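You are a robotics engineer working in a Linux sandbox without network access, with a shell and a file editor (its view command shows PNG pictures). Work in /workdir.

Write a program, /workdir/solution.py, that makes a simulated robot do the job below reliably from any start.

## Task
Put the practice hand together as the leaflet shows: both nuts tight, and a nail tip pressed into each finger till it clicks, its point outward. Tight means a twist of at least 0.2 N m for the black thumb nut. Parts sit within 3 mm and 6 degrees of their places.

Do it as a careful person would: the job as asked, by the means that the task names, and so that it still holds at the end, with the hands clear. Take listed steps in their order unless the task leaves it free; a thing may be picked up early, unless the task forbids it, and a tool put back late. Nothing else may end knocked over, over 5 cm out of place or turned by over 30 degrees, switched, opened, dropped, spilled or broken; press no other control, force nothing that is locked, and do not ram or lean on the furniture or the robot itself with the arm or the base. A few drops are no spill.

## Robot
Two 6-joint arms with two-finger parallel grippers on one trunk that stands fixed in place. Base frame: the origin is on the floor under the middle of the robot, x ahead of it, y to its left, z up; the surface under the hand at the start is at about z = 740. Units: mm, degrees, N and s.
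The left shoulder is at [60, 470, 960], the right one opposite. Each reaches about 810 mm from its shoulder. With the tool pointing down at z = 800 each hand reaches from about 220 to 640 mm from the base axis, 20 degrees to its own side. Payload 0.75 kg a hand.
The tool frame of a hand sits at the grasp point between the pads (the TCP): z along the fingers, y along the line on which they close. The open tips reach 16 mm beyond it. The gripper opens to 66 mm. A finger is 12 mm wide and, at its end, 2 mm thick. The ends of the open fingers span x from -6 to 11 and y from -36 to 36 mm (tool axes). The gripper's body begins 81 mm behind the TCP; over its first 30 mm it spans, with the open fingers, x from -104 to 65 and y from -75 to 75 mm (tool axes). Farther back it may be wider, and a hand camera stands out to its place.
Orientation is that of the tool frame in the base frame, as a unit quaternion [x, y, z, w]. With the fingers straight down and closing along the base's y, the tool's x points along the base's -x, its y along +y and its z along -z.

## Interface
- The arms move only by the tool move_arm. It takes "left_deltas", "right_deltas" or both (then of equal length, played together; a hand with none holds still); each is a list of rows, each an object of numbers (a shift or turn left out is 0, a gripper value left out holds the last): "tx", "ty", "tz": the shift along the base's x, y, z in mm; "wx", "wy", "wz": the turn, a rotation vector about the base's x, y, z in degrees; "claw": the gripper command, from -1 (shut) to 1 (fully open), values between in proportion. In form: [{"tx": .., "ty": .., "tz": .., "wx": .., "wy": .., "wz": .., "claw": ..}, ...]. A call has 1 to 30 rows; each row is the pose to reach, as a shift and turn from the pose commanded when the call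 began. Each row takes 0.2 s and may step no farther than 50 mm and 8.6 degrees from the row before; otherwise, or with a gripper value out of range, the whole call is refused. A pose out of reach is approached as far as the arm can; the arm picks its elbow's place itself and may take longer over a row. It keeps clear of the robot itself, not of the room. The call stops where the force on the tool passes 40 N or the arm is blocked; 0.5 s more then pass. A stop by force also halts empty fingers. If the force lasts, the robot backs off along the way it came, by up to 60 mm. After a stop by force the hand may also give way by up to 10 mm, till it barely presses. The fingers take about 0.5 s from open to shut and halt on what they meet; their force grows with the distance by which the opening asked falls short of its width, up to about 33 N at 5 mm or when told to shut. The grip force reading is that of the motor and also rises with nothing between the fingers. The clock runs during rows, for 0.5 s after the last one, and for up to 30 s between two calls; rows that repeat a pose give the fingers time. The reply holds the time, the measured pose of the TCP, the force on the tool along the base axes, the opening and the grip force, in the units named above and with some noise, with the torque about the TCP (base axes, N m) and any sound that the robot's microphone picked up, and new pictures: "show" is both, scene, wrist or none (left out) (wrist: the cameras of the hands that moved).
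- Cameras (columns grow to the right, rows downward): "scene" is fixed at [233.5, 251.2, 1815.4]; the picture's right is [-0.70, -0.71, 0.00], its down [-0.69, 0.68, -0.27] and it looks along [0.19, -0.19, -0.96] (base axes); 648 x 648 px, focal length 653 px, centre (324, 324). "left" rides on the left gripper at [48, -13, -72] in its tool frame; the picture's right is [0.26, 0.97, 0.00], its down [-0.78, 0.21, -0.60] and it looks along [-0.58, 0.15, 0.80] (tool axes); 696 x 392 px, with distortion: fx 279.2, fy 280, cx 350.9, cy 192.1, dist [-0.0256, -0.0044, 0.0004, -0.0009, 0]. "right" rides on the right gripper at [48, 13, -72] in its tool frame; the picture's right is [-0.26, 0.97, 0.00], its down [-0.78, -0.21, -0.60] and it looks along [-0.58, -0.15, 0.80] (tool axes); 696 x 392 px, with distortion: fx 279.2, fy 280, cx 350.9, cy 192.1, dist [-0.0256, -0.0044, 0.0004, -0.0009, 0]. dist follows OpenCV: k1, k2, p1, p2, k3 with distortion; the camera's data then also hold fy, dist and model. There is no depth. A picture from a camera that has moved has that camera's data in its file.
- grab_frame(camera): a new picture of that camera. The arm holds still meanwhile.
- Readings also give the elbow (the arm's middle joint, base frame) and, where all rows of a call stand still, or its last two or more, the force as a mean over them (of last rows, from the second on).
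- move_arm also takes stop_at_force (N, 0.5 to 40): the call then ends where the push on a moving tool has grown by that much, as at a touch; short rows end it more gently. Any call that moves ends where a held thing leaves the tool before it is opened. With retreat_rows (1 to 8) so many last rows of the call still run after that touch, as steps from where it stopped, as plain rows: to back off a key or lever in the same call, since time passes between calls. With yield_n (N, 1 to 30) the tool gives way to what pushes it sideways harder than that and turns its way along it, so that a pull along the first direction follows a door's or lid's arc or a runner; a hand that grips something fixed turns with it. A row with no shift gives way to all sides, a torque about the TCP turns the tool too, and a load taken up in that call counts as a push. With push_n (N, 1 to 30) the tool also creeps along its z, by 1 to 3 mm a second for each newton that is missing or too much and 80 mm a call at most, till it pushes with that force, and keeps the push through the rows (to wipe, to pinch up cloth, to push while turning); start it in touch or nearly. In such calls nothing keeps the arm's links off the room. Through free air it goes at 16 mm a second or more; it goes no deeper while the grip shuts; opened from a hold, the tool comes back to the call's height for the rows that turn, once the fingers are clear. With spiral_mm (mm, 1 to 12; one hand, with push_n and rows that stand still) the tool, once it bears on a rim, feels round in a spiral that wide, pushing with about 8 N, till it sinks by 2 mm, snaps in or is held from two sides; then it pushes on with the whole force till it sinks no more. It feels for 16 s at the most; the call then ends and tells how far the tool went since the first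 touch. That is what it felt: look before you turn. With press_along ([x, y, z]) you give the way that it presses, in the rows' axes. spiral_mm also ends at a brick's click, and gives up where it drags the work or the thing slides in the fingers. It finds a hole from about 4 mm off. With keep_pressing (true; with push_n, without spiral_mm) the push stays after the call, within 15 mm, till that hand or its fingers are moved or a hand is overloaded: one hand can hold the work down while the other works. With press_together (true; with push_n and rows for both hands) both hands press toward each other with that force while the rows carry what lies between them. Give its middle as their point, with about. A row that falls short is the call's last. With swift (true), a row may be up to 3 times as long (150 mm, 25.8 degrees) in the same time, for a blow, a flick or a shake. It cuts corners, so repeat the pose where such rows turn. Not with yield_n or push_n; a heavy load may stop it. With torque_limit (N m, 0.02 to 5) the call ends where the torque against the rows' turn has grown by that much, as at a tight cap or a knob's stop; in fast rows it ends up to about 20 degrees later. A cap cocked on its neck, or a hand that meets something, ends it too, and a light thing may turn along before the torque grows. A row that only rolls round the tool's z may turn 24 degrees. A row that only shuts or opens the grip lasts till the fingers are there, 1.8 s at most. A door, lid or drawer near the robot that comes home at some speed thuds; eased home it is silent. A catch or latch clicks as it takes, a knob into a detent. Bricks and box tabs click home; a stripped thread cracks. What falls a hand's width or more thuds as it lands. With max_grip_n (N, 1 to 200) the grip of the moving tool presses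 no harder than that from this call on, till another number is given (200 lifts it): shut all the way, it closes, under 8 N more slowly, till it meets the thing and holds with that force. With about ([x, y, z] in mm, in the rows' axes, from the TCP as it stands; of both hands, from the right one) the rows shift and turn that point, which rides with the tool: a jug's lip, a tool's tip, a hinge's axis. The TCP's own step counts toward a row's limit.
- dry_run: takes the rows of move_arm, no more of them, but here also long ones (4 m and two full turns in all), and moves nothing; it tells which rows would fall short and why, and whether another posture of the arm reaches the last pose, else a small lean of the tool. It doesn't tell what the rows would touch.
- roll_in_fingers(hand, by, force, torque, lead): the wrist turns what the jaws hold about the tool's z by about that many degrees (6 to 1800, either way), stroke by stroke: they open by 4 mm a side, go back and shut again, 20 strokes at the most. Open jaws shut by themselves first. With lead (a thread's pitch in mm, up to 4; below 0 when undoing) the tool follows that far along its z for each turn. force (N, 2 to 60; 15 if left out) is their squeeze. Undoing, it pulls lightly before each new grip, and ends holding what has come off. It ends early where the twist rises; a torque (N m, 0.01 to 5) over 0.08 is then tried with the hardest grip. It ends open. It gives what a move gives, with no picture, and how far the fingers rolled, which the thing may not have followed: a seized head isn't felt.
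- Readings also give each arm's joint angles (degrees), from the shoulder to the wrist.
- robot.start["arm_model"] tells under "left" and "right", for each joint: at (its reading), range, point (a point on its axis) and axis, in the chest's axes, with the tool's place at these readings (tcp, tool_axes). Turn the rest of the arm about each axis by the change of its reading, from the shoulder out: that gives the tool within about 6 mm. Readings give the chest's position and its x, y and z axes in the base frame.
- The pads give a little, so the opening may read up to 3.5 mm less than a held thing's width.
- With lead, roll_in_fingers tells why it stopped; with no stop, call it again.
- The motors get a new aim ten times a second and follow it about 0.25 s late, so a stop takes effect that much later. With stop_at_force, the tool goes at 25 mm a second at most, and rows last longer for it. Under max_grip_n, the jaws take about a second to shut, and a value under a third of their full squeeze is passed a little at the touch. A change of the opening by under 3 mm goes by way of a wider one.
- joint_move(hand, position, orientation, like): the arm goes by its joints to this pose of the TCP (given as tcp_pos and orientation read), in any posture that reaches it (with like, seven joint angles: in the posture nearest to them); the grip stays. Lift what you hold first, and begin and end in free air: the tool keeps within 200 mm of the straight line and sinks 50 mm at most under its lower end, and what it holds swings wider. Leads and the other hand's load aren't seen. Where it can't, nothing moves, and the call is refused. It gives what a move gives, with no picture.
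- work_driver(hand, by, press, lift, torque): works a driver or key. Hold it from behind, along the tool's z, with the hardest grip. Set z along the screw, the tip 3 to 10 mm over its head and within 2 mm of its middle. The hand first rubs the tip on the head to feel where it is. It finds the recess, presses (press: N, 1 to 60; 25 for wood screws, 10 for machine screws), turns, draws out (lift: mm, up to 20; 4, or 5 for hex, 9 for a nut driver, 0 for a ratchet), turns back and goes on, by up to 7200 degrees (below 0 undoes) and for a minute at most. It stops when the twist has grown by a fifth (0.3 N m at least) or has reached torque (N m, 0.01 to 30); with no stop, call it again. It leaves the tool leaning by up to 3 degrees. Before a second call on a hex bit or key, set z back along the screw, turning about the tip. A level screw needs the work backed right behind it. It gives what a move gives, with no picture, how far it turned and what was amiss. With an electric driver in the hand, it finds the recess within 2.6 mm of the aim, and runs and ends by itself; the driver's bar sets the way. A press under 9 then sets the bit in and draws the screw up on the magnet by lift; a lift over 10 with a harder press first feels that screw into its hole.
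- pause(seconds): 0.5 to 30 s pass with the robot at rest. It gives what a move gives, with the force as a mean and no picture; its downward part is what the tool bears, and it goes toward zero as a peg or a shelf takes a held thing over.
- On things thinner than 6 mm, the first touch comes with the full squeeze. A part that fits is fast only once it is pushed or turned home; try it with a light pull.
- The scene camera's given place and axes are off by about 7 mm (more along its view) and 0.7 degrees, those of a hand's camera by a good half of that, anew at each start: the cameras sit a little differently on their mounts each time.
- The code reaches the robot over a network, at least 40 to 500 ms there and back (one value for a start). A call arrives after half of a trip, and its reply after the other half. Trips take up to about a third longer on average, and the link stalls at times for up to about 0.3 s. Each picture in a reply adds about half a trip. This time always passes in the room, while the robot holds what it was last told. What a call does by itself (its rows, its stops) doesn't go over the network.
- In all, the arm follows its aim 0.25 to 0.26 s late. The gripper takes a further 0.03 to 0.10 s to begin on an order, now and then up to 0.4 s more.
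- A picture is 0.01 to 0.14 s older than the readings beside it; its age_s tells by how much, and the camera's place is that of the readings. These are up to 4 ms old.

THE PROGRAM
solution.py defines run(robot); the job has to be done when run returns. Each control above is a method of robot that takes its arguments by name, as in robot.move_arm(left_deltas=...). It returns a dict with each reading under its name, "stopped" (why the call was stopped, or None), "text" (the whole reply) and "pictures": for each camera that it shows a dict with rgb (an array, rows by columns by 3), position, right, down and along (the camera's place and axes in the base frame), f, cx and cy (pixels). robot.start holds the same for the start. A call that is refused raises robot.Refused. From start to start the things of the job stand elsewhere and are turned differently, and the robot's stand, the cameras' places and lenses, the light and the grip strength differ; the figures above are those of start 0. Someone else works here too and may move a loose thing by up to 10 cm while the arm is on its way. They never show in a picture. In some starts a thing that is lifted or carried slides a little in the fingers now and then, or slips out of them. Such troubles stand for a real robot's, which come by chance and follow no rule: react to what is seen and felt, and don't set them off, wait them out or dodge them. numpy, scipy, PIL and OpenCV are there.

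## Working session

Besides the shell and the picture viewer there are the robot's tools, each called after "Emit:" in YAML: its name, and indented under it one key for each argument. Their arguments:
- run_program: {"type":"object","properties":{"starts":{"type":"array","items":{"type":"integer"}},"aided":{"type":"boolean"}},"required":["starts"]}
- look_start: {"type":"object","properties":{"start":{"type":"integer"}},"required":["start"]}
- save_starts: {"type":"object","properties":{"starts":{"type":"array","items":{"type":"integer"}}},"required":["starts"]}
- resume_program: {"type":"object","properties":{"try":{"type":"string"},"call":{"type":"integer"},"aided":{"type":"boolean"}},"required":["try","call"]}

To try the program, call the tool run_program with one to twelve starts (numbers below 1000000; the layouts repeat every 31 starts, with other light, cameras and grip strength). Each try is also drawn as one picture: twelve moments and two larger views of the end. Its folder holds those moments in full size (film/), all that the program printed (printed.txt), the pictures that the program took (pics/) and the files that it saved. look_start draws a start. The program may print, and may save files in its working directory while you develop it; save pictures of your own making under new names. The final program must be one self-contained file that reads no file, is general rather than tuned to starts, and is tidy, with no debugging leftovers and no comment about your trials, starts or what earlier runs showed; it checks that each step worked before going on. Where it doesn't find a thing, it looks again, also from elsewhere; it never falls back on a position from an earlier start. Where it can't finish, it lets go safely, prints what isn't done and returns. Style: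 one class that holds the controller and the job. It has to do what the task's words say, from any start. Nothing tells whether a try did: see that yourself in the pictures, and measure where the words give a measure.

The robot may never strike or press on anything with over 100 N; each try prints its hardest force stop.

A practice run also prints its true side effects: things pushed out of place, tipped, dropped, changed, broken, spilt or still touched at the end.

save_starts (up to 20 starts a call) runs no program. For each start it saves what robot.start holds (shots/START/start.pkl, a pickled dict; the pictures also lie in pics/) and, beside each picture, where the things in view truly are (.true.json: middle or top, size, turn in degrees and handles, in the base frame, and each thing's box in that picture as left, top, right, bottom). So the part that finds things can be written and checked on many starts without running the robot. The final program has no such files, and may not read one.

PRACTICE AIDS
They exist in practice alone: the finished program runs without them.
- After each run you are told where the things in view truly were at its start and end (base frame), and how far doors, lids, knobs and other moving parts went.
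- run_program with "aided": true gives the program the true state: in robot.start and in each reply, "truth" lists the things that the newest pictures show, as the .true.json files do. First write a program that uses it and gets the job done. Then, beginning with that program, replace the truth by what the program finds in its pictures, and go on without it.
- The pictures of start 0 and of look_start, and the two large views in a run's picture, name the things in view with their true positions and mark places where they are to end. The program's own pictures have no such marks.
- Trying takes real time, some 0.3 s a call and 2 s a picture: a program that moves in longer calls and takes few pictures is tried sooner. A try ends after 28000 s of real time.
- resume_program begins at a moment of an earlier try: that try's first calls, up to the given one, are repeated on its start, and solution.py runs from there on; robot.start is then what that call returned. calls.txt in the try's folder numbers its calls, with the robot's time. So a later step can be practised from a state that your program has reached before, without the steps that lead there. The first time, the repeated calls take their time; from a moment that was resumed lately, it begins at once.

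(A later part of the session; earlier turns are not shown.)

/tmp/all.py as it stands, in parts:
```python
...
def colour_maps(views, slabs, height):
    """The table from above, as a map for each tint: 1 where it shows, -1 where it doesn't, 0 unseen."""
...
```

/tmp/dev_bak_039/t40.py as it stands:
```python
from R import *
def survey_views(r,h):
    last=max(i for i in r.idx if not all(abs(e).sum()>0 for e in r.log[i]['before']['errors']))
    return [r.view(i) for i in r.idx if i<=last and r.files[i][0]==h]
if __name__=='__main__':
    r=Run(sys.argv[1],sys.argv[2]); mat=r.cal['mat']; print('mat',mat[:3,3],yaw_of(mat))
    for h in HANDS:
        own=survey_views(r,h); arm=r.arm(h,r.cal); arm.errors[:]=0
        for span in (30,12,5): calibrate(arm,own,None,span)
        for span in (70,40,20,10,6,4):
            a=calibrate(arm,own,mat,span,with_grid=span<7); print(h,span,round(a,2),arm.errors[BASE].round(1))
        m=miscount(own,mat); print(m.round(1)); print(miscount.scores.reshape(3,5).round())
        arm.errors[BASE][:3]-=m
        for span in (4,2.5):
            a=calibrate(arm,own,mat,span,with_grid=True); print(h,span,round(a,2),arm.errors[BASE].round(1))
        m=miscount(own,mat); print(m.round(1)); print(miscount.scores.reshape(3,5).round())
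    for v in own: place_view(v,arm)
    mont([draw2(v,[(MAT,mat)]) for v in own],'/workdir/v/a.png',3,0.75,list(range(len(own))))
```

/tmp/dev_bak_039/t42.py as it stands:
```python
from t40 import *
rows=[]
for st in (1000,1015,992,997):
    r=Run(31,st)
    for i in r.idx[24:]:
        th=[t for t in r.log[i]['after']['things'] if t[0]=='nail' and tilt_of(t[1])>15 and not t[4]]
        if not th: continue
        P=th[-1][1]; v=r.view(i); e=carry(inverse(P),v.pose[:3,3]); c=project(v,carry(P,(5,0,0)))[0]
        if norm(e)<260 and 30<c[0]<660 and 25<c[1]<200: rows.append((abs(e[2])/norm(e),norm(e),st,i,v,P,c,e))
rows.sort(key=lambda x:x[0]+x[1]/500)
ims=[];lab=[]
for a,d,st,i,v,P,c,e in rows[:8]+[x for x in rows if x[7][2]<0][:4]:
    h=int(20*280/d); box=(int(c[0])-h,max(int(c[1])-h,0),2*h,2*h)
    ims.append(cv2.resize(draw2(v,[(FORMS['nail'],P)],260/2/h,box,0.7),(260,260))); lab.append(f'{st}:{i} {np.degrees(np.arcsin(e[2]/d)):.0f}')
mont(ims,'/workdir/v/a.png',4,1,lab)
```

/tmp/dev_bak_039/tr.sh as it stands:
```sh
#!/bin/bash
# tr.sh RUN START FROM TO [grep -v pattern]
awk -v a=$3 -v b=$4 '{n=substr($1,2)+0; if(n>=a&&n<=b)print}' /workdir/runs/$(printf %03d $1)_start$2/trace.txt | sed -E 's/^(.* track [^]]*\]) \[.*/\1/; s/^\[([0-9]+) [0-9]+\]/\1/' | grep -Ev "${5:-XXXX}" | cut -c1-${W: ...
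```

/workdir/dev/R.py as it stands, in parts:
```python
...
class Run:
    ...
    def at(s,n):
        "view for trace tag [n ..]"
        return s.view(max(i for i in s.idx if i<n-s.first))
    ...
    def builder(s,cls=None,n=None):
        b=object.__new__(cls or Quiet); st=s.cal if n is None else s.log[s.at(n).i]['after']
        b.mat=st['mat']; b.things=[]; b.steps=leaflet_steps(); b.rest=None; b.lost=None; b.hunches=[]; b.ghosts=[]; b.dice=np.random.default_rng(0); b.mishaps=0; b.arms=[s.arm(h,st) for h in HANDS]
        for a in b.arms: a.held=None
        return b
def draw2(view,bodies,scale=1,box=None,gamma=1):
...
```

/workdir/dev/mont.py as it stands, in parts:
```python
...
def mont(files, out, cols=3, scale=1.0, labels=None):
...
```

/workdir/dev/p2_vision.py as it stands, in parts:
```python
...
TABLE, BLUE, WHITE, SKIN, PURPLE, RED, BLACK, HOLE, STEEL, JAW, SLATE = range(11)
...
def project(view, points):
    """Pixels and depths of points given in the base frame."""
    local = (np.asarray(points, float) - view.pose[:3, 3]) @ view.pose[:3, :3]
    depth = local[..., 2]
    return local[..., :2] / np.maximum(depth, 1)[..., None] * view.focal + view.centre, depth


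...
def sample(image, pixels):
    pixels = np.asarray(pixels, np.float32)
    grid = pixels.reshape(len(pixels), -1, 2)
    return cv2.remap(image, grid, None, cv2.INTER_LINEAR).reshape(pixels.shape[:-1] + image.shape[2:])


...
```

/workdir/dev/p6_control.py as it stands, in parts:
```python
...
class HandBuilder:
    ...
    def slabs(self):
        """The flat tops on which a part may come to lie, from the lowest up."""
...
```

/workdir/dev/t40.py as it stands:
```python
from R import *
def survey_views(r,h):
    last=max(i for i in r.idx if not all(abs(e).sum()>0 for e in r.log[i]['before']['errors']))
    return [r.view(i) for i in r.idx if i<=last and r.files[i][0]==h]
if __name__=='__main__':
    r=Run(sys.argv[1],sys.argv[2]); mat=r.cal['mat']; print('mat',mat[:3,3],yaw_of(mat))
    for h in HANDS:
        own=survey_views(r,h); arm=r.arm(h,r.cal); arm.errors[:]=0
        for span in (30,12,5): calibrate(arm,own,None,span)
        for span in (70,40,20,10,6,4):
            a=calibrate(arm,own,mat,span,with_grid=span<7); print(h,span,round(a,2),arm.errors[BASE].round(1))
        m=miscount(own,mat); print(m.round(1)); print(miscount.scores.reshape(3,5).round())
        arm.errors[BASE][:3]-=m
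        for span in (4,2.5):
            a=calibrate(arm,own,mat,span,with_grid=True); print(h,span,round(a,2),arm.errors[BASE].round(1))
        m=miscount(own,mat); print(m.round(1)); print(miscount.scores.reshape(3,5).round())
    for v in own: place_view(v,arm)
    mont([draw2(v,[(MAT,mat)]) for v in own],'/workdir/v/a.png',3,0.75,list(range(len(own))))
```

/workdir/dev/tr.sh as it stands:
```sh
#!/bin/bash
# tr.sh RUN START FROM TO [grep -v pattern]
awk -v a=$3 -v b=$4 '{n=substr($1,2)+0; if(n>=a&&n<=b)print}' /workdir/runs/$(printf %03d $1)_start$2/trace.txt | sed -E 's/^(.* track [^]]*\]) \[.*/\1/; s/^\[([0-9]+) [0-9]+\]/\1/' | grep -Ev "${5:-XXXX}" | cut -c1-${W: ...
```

```bash
cd /workdir/dev; grep -E "palm|TROUBLE" ../runs/042_start458/trace.txt | sed -E 's/^(.* track [^]]*\]) \[.*/\1/' | cut -c1-120 | head -28; python3 - <<'EOF'
from R import *
import re
r=Run(42,458); ns=[int(l[1:].split()[0]) for l in open(r.dir+'/trace.txt') if 'does not lie' in l]
ns+=[i+1 for i in r.idx if i+1>ns[-1]][:3]
mont([draw2(r.at(n),[],1,(100,0,500,300)) for n in ns],'/workdir/v/a.png',3,1,ns)
EOF
```

```text
[238 590] found palm 0.71 [594. 385.6 755.2 176.1 179.6] 0.83
[292 704] TROUBLE the riser is not where it was
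[385 874] MOVE palm shell 0.8 left [-50. 0. 5.] [-0. 158. -0.] [407.2 326.1 764.6 90.2 179.6] relay
[387 882] track palm 0.61 91 [2.65 0.33 -0.01 -0.43 0.35 -1.27]
[395 895] track palm 0.54 87 [0.22 -0.39 0.37 0.01 0.2 -0.17]
[401 903] track palm 0.54 85 [-1.63 10.9 -0.34 -0.17 -0.04 2.05]
[401 903] TROUBLE the palm does not lie as it was put down
[409 918] found palm 0.67 [405.2 330.7 755.8 91.3 179.4] 0.71
[409 918] MOVE palm shell 2.6 left [-50. 0. 5.] [171. -0. -54.] [432.2 301.2 746. -149.8 0.] relay
[411 934] track palm 0.62 54 [0.89 1.06 -0.56 0.53 -0.61 -0.03]
[419 948] track palm 0.8 71 [-1.38 -3.74 -4.52 -3.9 8.67 0.28]
[427 964] track palm 0.39 151 [-2.28 -1.16 0.43 -0.03 -0.24 0.97]
[427 964] TROUBLE the palm does not lie as it was put down
[435 982] found palm 0.86 [430.6 301.2 762. -149.5 179.9] 0.87
[435 982] MOVE palm shell 2.6 left [-50. 0. 5.] [-0. -145. 0.] [507.2 301.4 746. -119.8 0.] relay
[437 991] track palm 0.97 85 [-0.04 0.29 -0.32 -0.61 0.5 -0.15]
[446 1009] track palm 0.92 56 [-9.83 -16.55 -1.94 -21.18 12.38 -0.85]
[454 1026] track palm 0.39 160 [0.28 0.47 -0.16 -0.04 -0.06 0.55]
[454 1026] TROUBLE the palm does not lie as it was put down
[512 1156] TROUBLE no palm is to be found
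[572 1294] TROUBLE no palm is to be found
[631 1433] TROUBLE no palm is to be found
[691 1568] TROUBLE no palm is to be found
[750 1712] TROUBLE no palm is to be found
[810 1859] TROUBLE no palm is to be found
[869 2008] TROUBLE no palm is to be found
[929 2149] TROUBLE no palm is to be found
[988 2296] TROUBLE no palm is to be found
```

View /workdir/v/a.png

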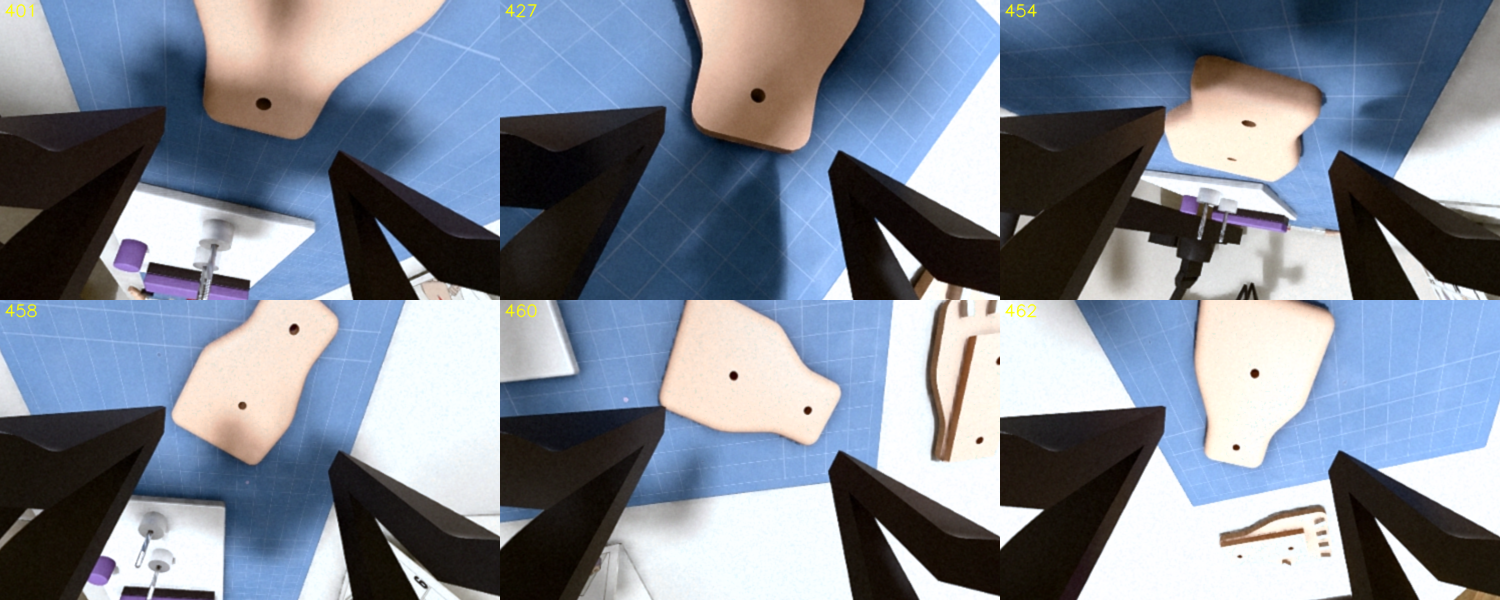

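```bash
cd /workdir/dev; bash tr.sh 42 458 50 260 'approach|crept|track|closed|calibrated|press|found (nail|thumb|.*finger|nut)' | head -12; sed -n '/^def white_balance/,$p' p2_vision.py; python3 - <<'EOF'
from t40 import *
r=Run(42,458); vs=survey_views(r,'left'); print(r.cal['gains'])
b=r.builder(); maps=colour_maps(vs,b.slabs(),14)
ims=[cv2.resize(draw2(vs[k],[]),(464,261)) for k in (0,2,7,9,11)]
ims.append(cv2.resize(np.uint8(127+127*maps[SKIN][450:].T)[...,None].repeat(3,2),(464,261)))
mont(ims,'/workdir/v/a.png',3,1,[0,2,7,9,11,'skin'])
for name,p in (('dome',[590,372,760]),('palm',[500,200,764]),('table',[480,480,740]),('plate',[430,40,758])):
    out=[]
    for v in vs:
        q,d=project(v,np.array([p])+r.cal['mat'][:3,3]*[1,1,0]-[458,20,0]); x,y=q[0].astype(int)
        if d[0]>0 and sample(v.clear,q)[0]>0.99:
            raw=cv2.imread(r.files[v.i][1])[y-2:y+3,x-2:x+3,::-1].reshape(-1,3); out.append(f'{np.median(raw,0).astype(int)}>{np.median(v.rgb[y-2:y+3,x-2:x+3].reshape(-1,3),0).astype(int)}')
    print(name,*out[:4])
EOF
```

```text
55 found rest 0.94 [461.3 31.3 746.2 -180. 0.1] 1.0
55 found dome 0.91 [516.6 211.7 748.2 -179.9 0.4] 0.9
55 found bolster 0.89 [432.9 347.2 745.4 159.8 0.2] 1.0
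55 found riser 0.92 [269.3 -45.9 739.6 -1. 0.1] 0.97
55 found riser 0.96 [305.5 15.2 744.2 0.2 20.9] 0.99
113 DRAG [461. 31. -180.] 84.4 [368. 36. -90.] 1.2
113 MOVE ~dome 0.1 left [-40. 0. 1.5] [0. 0. 180.] [531.6 501.5 740. -179.8 0.] relay
185 DRAG [461. 31. -180.] 84.4 [368. 36. -90.] 1.2
185 MOVE rest 2.4 left [-93 10 24] 10 [435.2 110.8 746.1 -146. 0.1]
205 dragged 0.97 [-2.32 -5.05 2.42]
238 found palm 0.71 [594. 385.6 755.2 176.1 179.6] 0.83
238 DRAG [433. 106. -144.] 34.2 [368. 36. -90.] 1.2
def white_balance(rgb):
    """Channel gains that make the table and the other greyish things grey."""
    colours = cv2.blur(rgb.astype(np.float32), (5, 5))[::4, ::4].reshape(-1, 3) + 1
    colours = colours[(colours[:, 1] > 90) & (colours.max(axis=1) < 235)]
    cast_of = np.log(colours / colours[:, 1:2])
    middle = np.array([0.05, 0, -0.1])
    for radius in (0.2, 0.1, 0.06):
        near = norm(cast_of - middle, axis=1) < radius
        if near.any():
            middle = np.median(cast_of[near], axis=0)
    return np.exp(-middle).astype(np.float32)


def make_view(picture, maps, gains):
    raw = picture['rgb'].astype(np.float32)
    rgb = raw * (1 + (gains - 1) * np.minimum((255 - raw.min(axis=2, keepdims=True)) / 20, 1))
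    red, green, blue = np.moveaxis(rgb, 2, 0)
    clipped = raw[..., 0] > 250
    red[clipped] = np.maximum(red, green * (green / (blue + 1)) ** 1.4)[clipped]
    rgb = cv2.remap(rgb, *maps, cv2.INTER_CUBIC)
    clear = np.zeros(rgb.shape[:2], np.float32)
    clear[3:-3, 3:-3] = 1
    return Record(rgb=cv2.GaussianBlur(rgb, (0, 0), 0.6), clear=clear, pose=camera_pose(picture),
                  focal=float(picture['f']), centre=np.array([picture['cx'], picture['cy']]) - 0.5)


[array([0.92, 1.  , 1.1 ], dtype=float32), array([0.99, 1.  , 1.06], dtype=float32)]
dome [254 254 224]>[260 253 246] [255 255 224]>[265 254 244] [252 230 193]>[252 228 211] [209 155 122]>[192 155 134]
palm [254 251 215]>[272 251 236] [254 253 242]>[244 252 257] [255 230 195]>[249 229 215] [255 241 201]>[266 239 220]
table [255 254 254]>[251 253 256] [255 255 255]>[253 254 255] [254 254 250]>[249 253 256] [255 255 255]>[253 254 255]
plate [255 255 255]>[253 254 255] [254 255 254]>[252 254 255] [255 255 254]>[253 254 255] [254 255 255]>[252 254 255]
```

View /workdir/v/a.png

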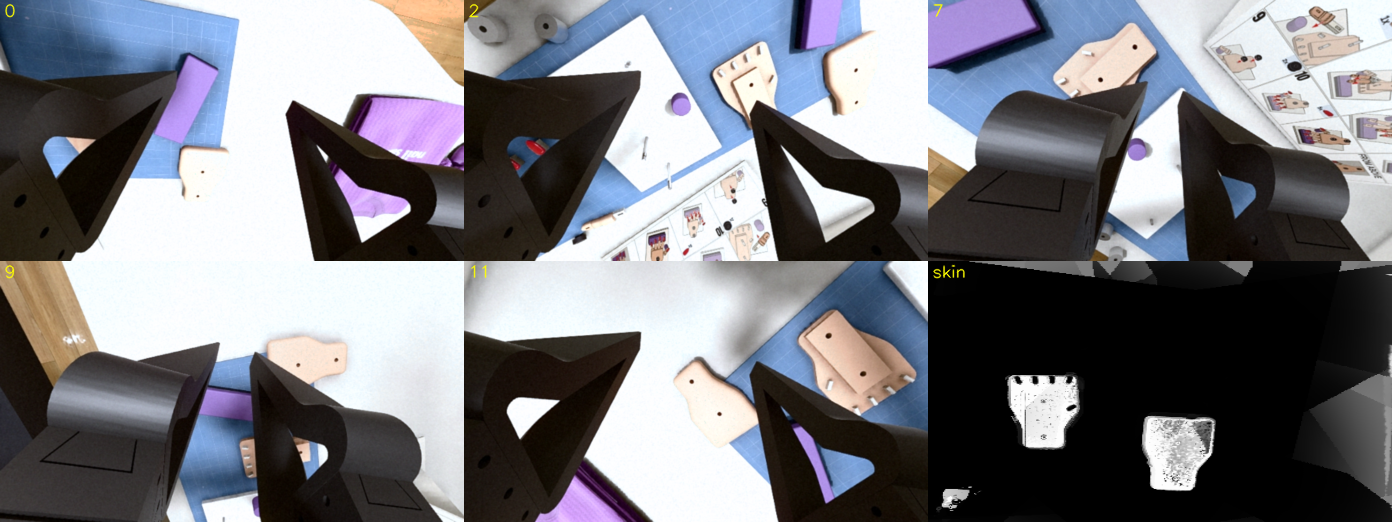

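```bash
cd /workdir/dev; grep -n "def " p6_control.py; grep -n "def " p8_skills.py; cat t42.py
```

```text
13:    def __init__(self, robot):
25:    def new_arm(self, hand):
34:    def read_pose(reply, hand):
37:    def note(self, reply):
50:    def call(self, control, **arguments):
66:    def forget_aims(self):
70:    def aim_of(self, arm):
80:    def joint_aims(self, arm):
83:    def play(self, arm, aims, opening=None, **options):
99:    def send(self, arm, joint_aims, **options):
102:    def hold(self, arm, **options):
105:    def roll(self, arm, angle, stride, **options):
114:    def lead(arm, joints, ways):
118:    def press(self, arm, force, rows=3):
125:    def follow(self, arm, tools, push=0.0, weight=0.0, **options):
137:    def learn_lag(self, arm):
142:    def glide(self, arm, goal, stride=8, **options):
146:    def short_of(arm, goal, height):
150:    def inch(self, arm, shift):
162:    def approach(self, arm, goal, point=TIP, tolerance=0.9):
177:    def clearance(self, tool, opening, load=None, ignored=()):
190:    def travel(self, arm, goal, opening=None):
198:    def swing(self, arm, goal, opening=None):
211:    def off_the_wall(self, way):
213:        def at(share):
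220:    def park(self, arm):
226:    def bodies(self, *ignored):
230:    def look(self, arm):
237:    def viewpoint(self, arm, point, distance, heading, lean):
249:    def look_at(self, arm, point, distance, heading, opening=WIDE_OPEN, lean=0):
255:    def survey(self, arm):
261:    def line_up(self, arm, views):
279:    def get_bearings(self):
300:    def slabs(self):
309:    def riders(self):
312:    def lacking(self, kind):
316:    def identify(self, views):
344:    def is_free(self, kind, frame):
353:    def guise(self, kind):
360:    def match(self, views, kind, ways):
367:        def judged(*arguments):
383:    def matches(self, views, maps, kind, side):
399:    def rummage(self, views, match):
413:    def doubtful(self, matches):
418:    def admit(self, matches, least):
428:    def shift_rest(self, motion):
433:    def forget(self, thing):
441:    def lose(self, thing, how):
445:    def track(self, view, thing, drift=(0.5, 0.5, 0.3, 0.1, 0.1, 0.3), guesses=()):
468:    def track_held(self, view, arm):
4:    def room_for_jaws(self, tool, move):
12:    def poised(self, move):
16:    def grasp(self, move):
47:    def lift(self, move):
57:    def release(self, move):
65:    def way_down(self, move):
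74:    def touch_down(self, move):
86:    def set_down(self, move):
97:    def nearest_spot(self, move):
106:    def level(self, move):
116:    def offset(self, thing, step):
120:    def sits(self, thing, step):
126:    def tool_over(self, move, step, height):
130:    def take_aim(self, move, step):
161:    def bear_down(self, move, step, forces, height, aim=0 * UP):
172:    def slide_on(self, move, step, attempt):
199:    def snap_in(self, move, step, aim, insistent):
214:    def insert(self, move, step):
233:    def at_fingertip(self, nail, step, shift, width):
239:    def push_home(self, nail, step):
257:    def inspect(self, arm, thing, expected):
269:    def carry_out(self, move, step=None):
282:    def true_up(self, step):
313:    def drag(self, pull):
344:    def wound_back(self, arm, step, inset=0.0):
349:    def twist(self, arm):
353:    def tighten(self, step):
402:    def search(self, kind):
420:    def spares(self, kind):
428:    def fetch_rest(self):
440:    def fit_part(self, step):
455:    def recover(self):
470:    def persist(self, action, *arguments):
491:    def assemble(self):
505:    def stand_clear(self):
# t42.py RUN START kind x y : why is a thing not found in the survey
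from t40 import *
r=Run(*sys.argv[1:3]); K=sys.argv[3]; vs=survey_views(r,'left')+survey_views(r,'right'); p=np.array([*map(float,sys.argv[4:6]),752.])
b=r.builder(); b.say=lambda *a:0
om=b.matches
def mm(views,maps,kind,side):
    f=om(views,maps,kind,side)
    if kind==K:
        print('side',side[2,:3].round(1),[(round(float(m.score),2),*b.where(m.pose)[[0,1,4]].round().tolist()) for m in f]); b.f=getattr(b,'f',[])+f; b.maps=getattr(b,'maps',maps)
    return f
b.matches=mm
b.identify(vs); print(np.round(b.hunches[:5]).tolist())
near=[m for m in b.f if norm(m.pose[:2,3]-p[:2])<25]; best=max(near,key=lambda m:m.score) if near else None
ims=[]
for v in vs:
    q,d=project(v,p[None]); x,y=q[0].astype(int)
    if d[0]>0 and sample(v.clear,q)[0]>0.5: ims.append(draw2(v,[(best.form,best.pose)] if best else [],2,(min(max(x-45,0),606),min(max(y-45,0),302),90,90)))
c=((carry(inverse(b.mat),p)[:2]-MAP_CORNER)/CELL).astype(int)
ims=ims[:5]+[cv2.resize(np.uint8(127+127*b.maps[t][c[1]-25:c[1]+25,max(c[0]-25,0):c[0]+25])[...,None].repeat(3,2),(180,180)) for t in (WHITE,SLATE,HOLE)]
mont(ims,'/workdir/v/a.png',8,1,list(range(len(ims))))
```

```bash
cd /workdir/dev; sed -n 255,480p p6_control.py
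```

```text
    def survey(self, arm):
        """Pictures of the arm's half of the table."""
        side = SIDE[arm.name]
        return [self.look_at(arm, carry(self.mat, [x, side * y, 0]), distance, side * heading, opening)
                for x, y, distance, heading, opening in SURVEY]

    def line_up(self, arm, views):
        """Calibrates an arm on its jaws, the mat's rim and the mat's grid. The first arm also places the mat."""
        for span in (30, 12, 5):
            calibrate(arm, views, None, span)
        for spans in [(70, 40, 20), (10, 6, 4)] + 3 * [(6, 4, 2.5)]:
            for span in spans:
                agreement = calibrate(arm, views, self.mat, span, with_grid=span < 7)
            shift = rim_shift(views, self.mat)
            self.say('calibrated', arm.name, round(agreement, 2), arm.errors, shift.round())  #D
            if spans[-1] < 3 and norm(shift) < 5 and agreement > 0.8:
                return
            arm.errors[BASE][:3] -= shift * (norm(shift) > 4)
            if arm is self.arms[0]:
                self.mat = shifted(self.mat, -arm.errors[BASE][:3] * [1, 1, 0])
                arm.errors[BASE][:2] = 0
        arm.errors[:] = 0
        raise RuntimeError(f'the {arm.name} camera could not be lined up with the mat')

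    def get_bearings(self):
        """Finds the mat, calibrates both arms on it and finds all the things."""
        self.stand_clear()
        for picture in (self.robot.grab_frame(camera='scene'), self.robot.start):
            scene = picture['pictures']['scene']
            if self.mat is None:
                self.mat = find_mat(make_view(scene, lens_maps(scene), white_balance(scene['rgb'])))
        if self.mat is None:
            raise RuntimeError('the work mat is not to be seen')
        views = []
        for arm in self.arms:
            own = self.survey(arm)
            gains = white_balance(np.vstack([view.rgb[:130] for view in own]))
            arm.gains *= gains
            for view in own:
                view.rgb *= gains
            self.line_up(arm, own)
            views += own
        self.identify(views)
        return True

    def slabs(self):
        """The flat tops on which a part may come to lie, from the lowest up."""
        slabs = [(self.mat, MAT_SIZE)]
        if not self.lacking('rest'):
            slabs.append((self.rest.pose @ pose(UP * PLATE_TOP), PLATE_SIZE))
            slabs += [(thing.pose @ pose(thing.form.middle + thing.form.half * UP), 2 * thing.form.half[:2])
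                      for thing in self.riders()]
        return sorted(slabs, key=lambda slab: slab[0][2, 3])

    def riders(self):
        return [thing for thing in self.things if thing.step]

    def lacking(self, kind):
        wanted = max(1, sum(step.kind == kind for step in self.steps))
        return wanted - sum(thing.kind == kind for thing in self.things)

    def identify(self, views):
        """Adds the things that aren't known yet and show in the pictures, the large and the plain cases first."""
        found = []
        if self.lost and self.lacking(self.lost.kind):
            spread = loose(1, 1, 1, 2, 2, 2) if self.lost.kind == 'nail' else loose(4, 4, 3, 3, 3, 4)
            found = [self.match(views, self.lost.kind, [(self.lost.pose, spread)])]
            self.admit(found, 1 if self.lost.kind == 'nail' else 0.75)
        if self.lacking('rest'):
            maps = colour_maps(views, self.slabs(), min(16 + 3 * len(self.riders()), 35))
            self.admit(self.matches(views, maps, 'rest', rx(0)), 0.6)
        maps = colour_maps(views, self.slabs(), 14)
        for thing in self.riders():
            for tint, points in thing.form.pieces:
                maps[tint] = np.minimum(maps[tint], vacancy(self.mat, [carry(thing.pose, points)]))
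        for kinds in (('palm', 'dome', 'bolster'), FINGERS, ('riser', 'nut', 'nail')):
            found += [one for kind in filter(self.lacking, kinds) for one in self.matches(views, maps, kind, rx(0))]
            self.admit([one for one in found if one.kind in kinds], 0.8 if kinds is FINGERS else 0.68)
        for kind in filter(self.lacking, FORMS):
            for side in SIDES[kind][1:]:
                found += self.matches(views, maps, kind, side)
        if self.lacking('riser'):
            # A riser that is tipped away from the light shows as a dark disc.
            found += self.matches(views, dict.fromkeys(maps, maps[SLATE]), 'riser', rx(0))
        self.admit(found, 0.72)
        found += [self.rummage(views, match) for match in self.doubtful(found)[:4]]
        self.admit(found, 0.64)
        self.hunches = [match.pose[:3, 3] for match in self.doubtful(found)]

    def is_free(self, kind, frame):
        """Whether a thing could be here without sharing its room with a known one."""
        form = FORMS[kind]
        raised = carry(frame, form.points)[:, 2].min() > MAT_TOP + PLATE_TOP - 3
        others = self.bodies(*(self.riders() if kind == 'rest' else [self.rest] * int(raised)))
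        return all(gap((form, frame), (other, place), 0) > (-6.5 if raised or other is HOLDER else -4) and
                   (other is not form or norm(carry(frame, form.middle) - carry(place, form.middle)) > 10)
                   for other, place in others)

    def guise(self, kind):
        """What a kind of thing looks like by now: the rest has the seated parts on it."""
        if kind != 'rest' or not self.riders():
            return FORMS[kind]
        return shape(*[(tint, carry(inverse(self.rest.pose) @ thing.pose, points))
                       for thing in [self.rest] + self.riders() for tint, points in thing.form.pieces])

    def match(self, views, kind, ways):
        """The best fit of a kind of thing from any of several (pose, spread) beginnings."""
        form, others = self.guise(kind), self.bodies(*self.riders() * (kind == 'rest')) + [(MAT, self.mat)]
        chosen, spans = best_views(views, form, ways[0][0], 3), (16, 7, 3.5, 2.5)[kind != 'rest':]
        # A toppled part is only believed from close up.
        doubt = 0.6 if len(views) > 3 else 1 if kind == 'nail' else 0.92

        def judged(*arguments):
            match = Record(kind=kind, form=FORMS[kind], step=None, **vars(fit(chosen, form, *arguments)))
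            match.score *= min(1, match.count / 60) * (doubt if is_toppled(match) else 1)
            if kind == 'nut' and abs(match.pose[2, 2]) > 0.9:
                match.score *= 1 if hub_shows(chosen, match.pose) == is_on_back(match.pose) else 0.8
            return match

        best = max((judged(*way, others, spans) for way in ways), key=lambda one: one.score)
        if 0.45 < best.score < 0.85 and 20 < form.radius < 100:
            leaning = judged(best.pose, loose(3, 3, 3, 15, 8, 3), others, (5, 4, 3, 2.5))
            best = leaning if leaning.score > best.score + 0.1 else best
        best.agree = colour_agreement(chosen, form, best.pose, others)  #D
        best.score *= min(1, colour_agreement(chosen, form, best.pose, others) / 0.55)
        best.score -= 0.03 * sum(norm(best.pose[:3, 3] - ghost) < 10 for ghost in self.ghosts)
        return best

    def matches(self, views, maps, kind, side):
        """Fits of a kind of thing at the places where the colour maps suggest it."""
        taken = [carry(frame, points) for other, frame in self.bodies(*self.riders()) for _, points in other.pieces
                 if kind != 'nail' and np.ptp(points[:, 0]) < PLATE_SIZE[0] - 1]
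        vacant, found = vacancy(self.mat, taken + [carry(self.mat, LEAFLET_FOOT)]), []
        count = self.lacking(kind) + 5 + 4 * (kind in ROUND)
        for place in likely_places(maps, vacant, self.mat, self.guise(kind), side, count):
            ways = [(shifted(frame, UP * rise), spread) for attitude, rise in lookalikes(kind, side)
                    for frame, spread in lying_poses(FORMS[kind], self.slabs(), place @ attitude)]
            ways += [(self.mat @ holder, loose(1, 1, 0.5, 0.3, 0.3, 2)) for holder in HOLDER_PLACES
                     if kind == 'nail' and norm((self.mat @ holder - place)[:2, 3]) < 10]
            ways = [way for way in ways if self.is_free(kind, way[0])]
            if ways:
                found.append(self.match(views, kind, ways))
        return found

    def rummage(self, views, match):
        """Improves a doubtful fit by beginning anew from odd poses round it."""
        for scale in np.linspace(1.6, 0.6, 20):
            middle = pose(match.form.middle)
            guess = twisted(match.pose @ middle, self.dice.normal(size=6) * scale * [3, 3, 5, 10, 10, 8])
            trial = self.match(views, match.kind, [(guess @ inverse(middle), loose(6, 6, 6, 12, 12, 12))])
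            # A small outline is easily matched by chance.
            trial.score -= 0.18 * (trial.form.radius < 20)
            points = carry(trial.pose, trial.form.points)
            sunk = (points[:, 2] < ground_under([(self.mat, MAT_SIZE - 20)], points) - 2).any()
            if trial.score > match.score and not sunk and self.is_free(trial.kind, trial.pose):
                match = trial
        return match

    def doubtful(self, matches):
        """The fits that may still be things that are lacking, the best first."""
        return [match for match in sorted(matches, key=lambda match: -match.score)
                if match.score > 0 and self.lacking(match.kind) and self.is_free(match.kind, match.pose)]

    def admit(self, matches, least):
        for match in self.doubtful(matches):
            if match.score > least and self.doubtful([match]):
                self.things.append(match)
                if match.kind == 'rest':
                    if self.rest:
                        self.shift_rest(match.pose @ inverse(self.rest.pose))
                    self.rest = match
                self.say('found', match.kind, round(match.score, 2), self.where(match.pose), round(match.agree, 2))  #D

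    def shift_rest(self, motion):
        """Moves the rest along with the seated parts."""
        for thing in [self.rest] + self.riders():
            thing.pose = motion @ thing.pose

    def forget(self, thing):
        """Has a thing looked for anew."""
        self.things = [other for other in self.things if other is not thing]
        if thing.step:
            thing.step.part = thing.step = None
        self.lost = thing
        self.hunches = [np.r_[thing.pose[:2, 3], ground_under(self.slabs(), thing.pose[None, :3, 3])]]

    def lose(self, thing, how):
        self.forget(thing)
        raise RuntimeError(f'the {thing.kind} {how}')

    def track(self, view, thing, drift=(0.5, 0.5, 0.3, 0.1, 0.1, 0.3), guesses=()):
        """Updates a thing's pose from a picture. Returns how well it matches, or None if it is out of view."""
        others = self.bodies(thing) + [(MAT, self.mat)]
        result = fit([view], thing.form, thing.pose, thing.spread + loose(*drift), others, (6, 3, 2))
        if result.count < 25:
            return None
        if result.score < 0.75:
            ways = [(thing.pose, thing.spread + loose(5, 5, *drift[2:5], 8))]
            ways += [(guess, loose(3, 3, 3, 4, 4, 4)) for guess in guesses]
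            enough = max(25, 0.8 * result.score * result.count)
            result = max([result] + [fit([view], thing.form, *way, others, (20, 10, 5, 2.5)) for way in ways],
                         key=lambda one: one.score * (one.count >= enough) + 0.1 * (one is result))
        # Much of a black rim is lost in its own shadow.
        result.score += 0.1 * (thing.kind == 'nut' or thing.kind == 'bolster' and is_toppled(thing))
        self.say('   track', thing.kind, round(result.score, 2), result.count, twist_between(thing.pose, result.pose), np.sqrt(np.diag(result.spread)))  #D
        if result.score > 0.5:
            if thing.kind in ROUND:
                result.pose = result.pose @ flat(0, 0, 0, yaw_of(inverse(result.pose) @ thing.pose))
            if thing is self.rest or thing.kind == 'palm' and thing.step:
                self.shift_rest(result.pose @ inverse(thing.pose))
            thing.pose, thing.spread = result.pose, result.spread
        return result.score

    def track_held(self, view, arm):
        """Updates how the held part sits in the jaws, in which it may also have swung."""
        thing, tips = arm.held, arm.tool @ pose(TIP)
        restate = lever(thing.pose[:3, 3] - tips[:3, 3]) @ both(arm.tool)
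        thing.spread = restate @ loose(0.7, 0.3, 0.5, 1.5, 2, 1.5) @ restate.T
        swings = [tips @ pose(axes=ry(angle)) @ inverse(tips) @ thing.pose for angle in range(-75, 76, 10)]
        score = self.track(view, thing, (0.1,) * 6, swings)
        thing.local = inverse(arm.tool) @ thing.pose
        return score
```

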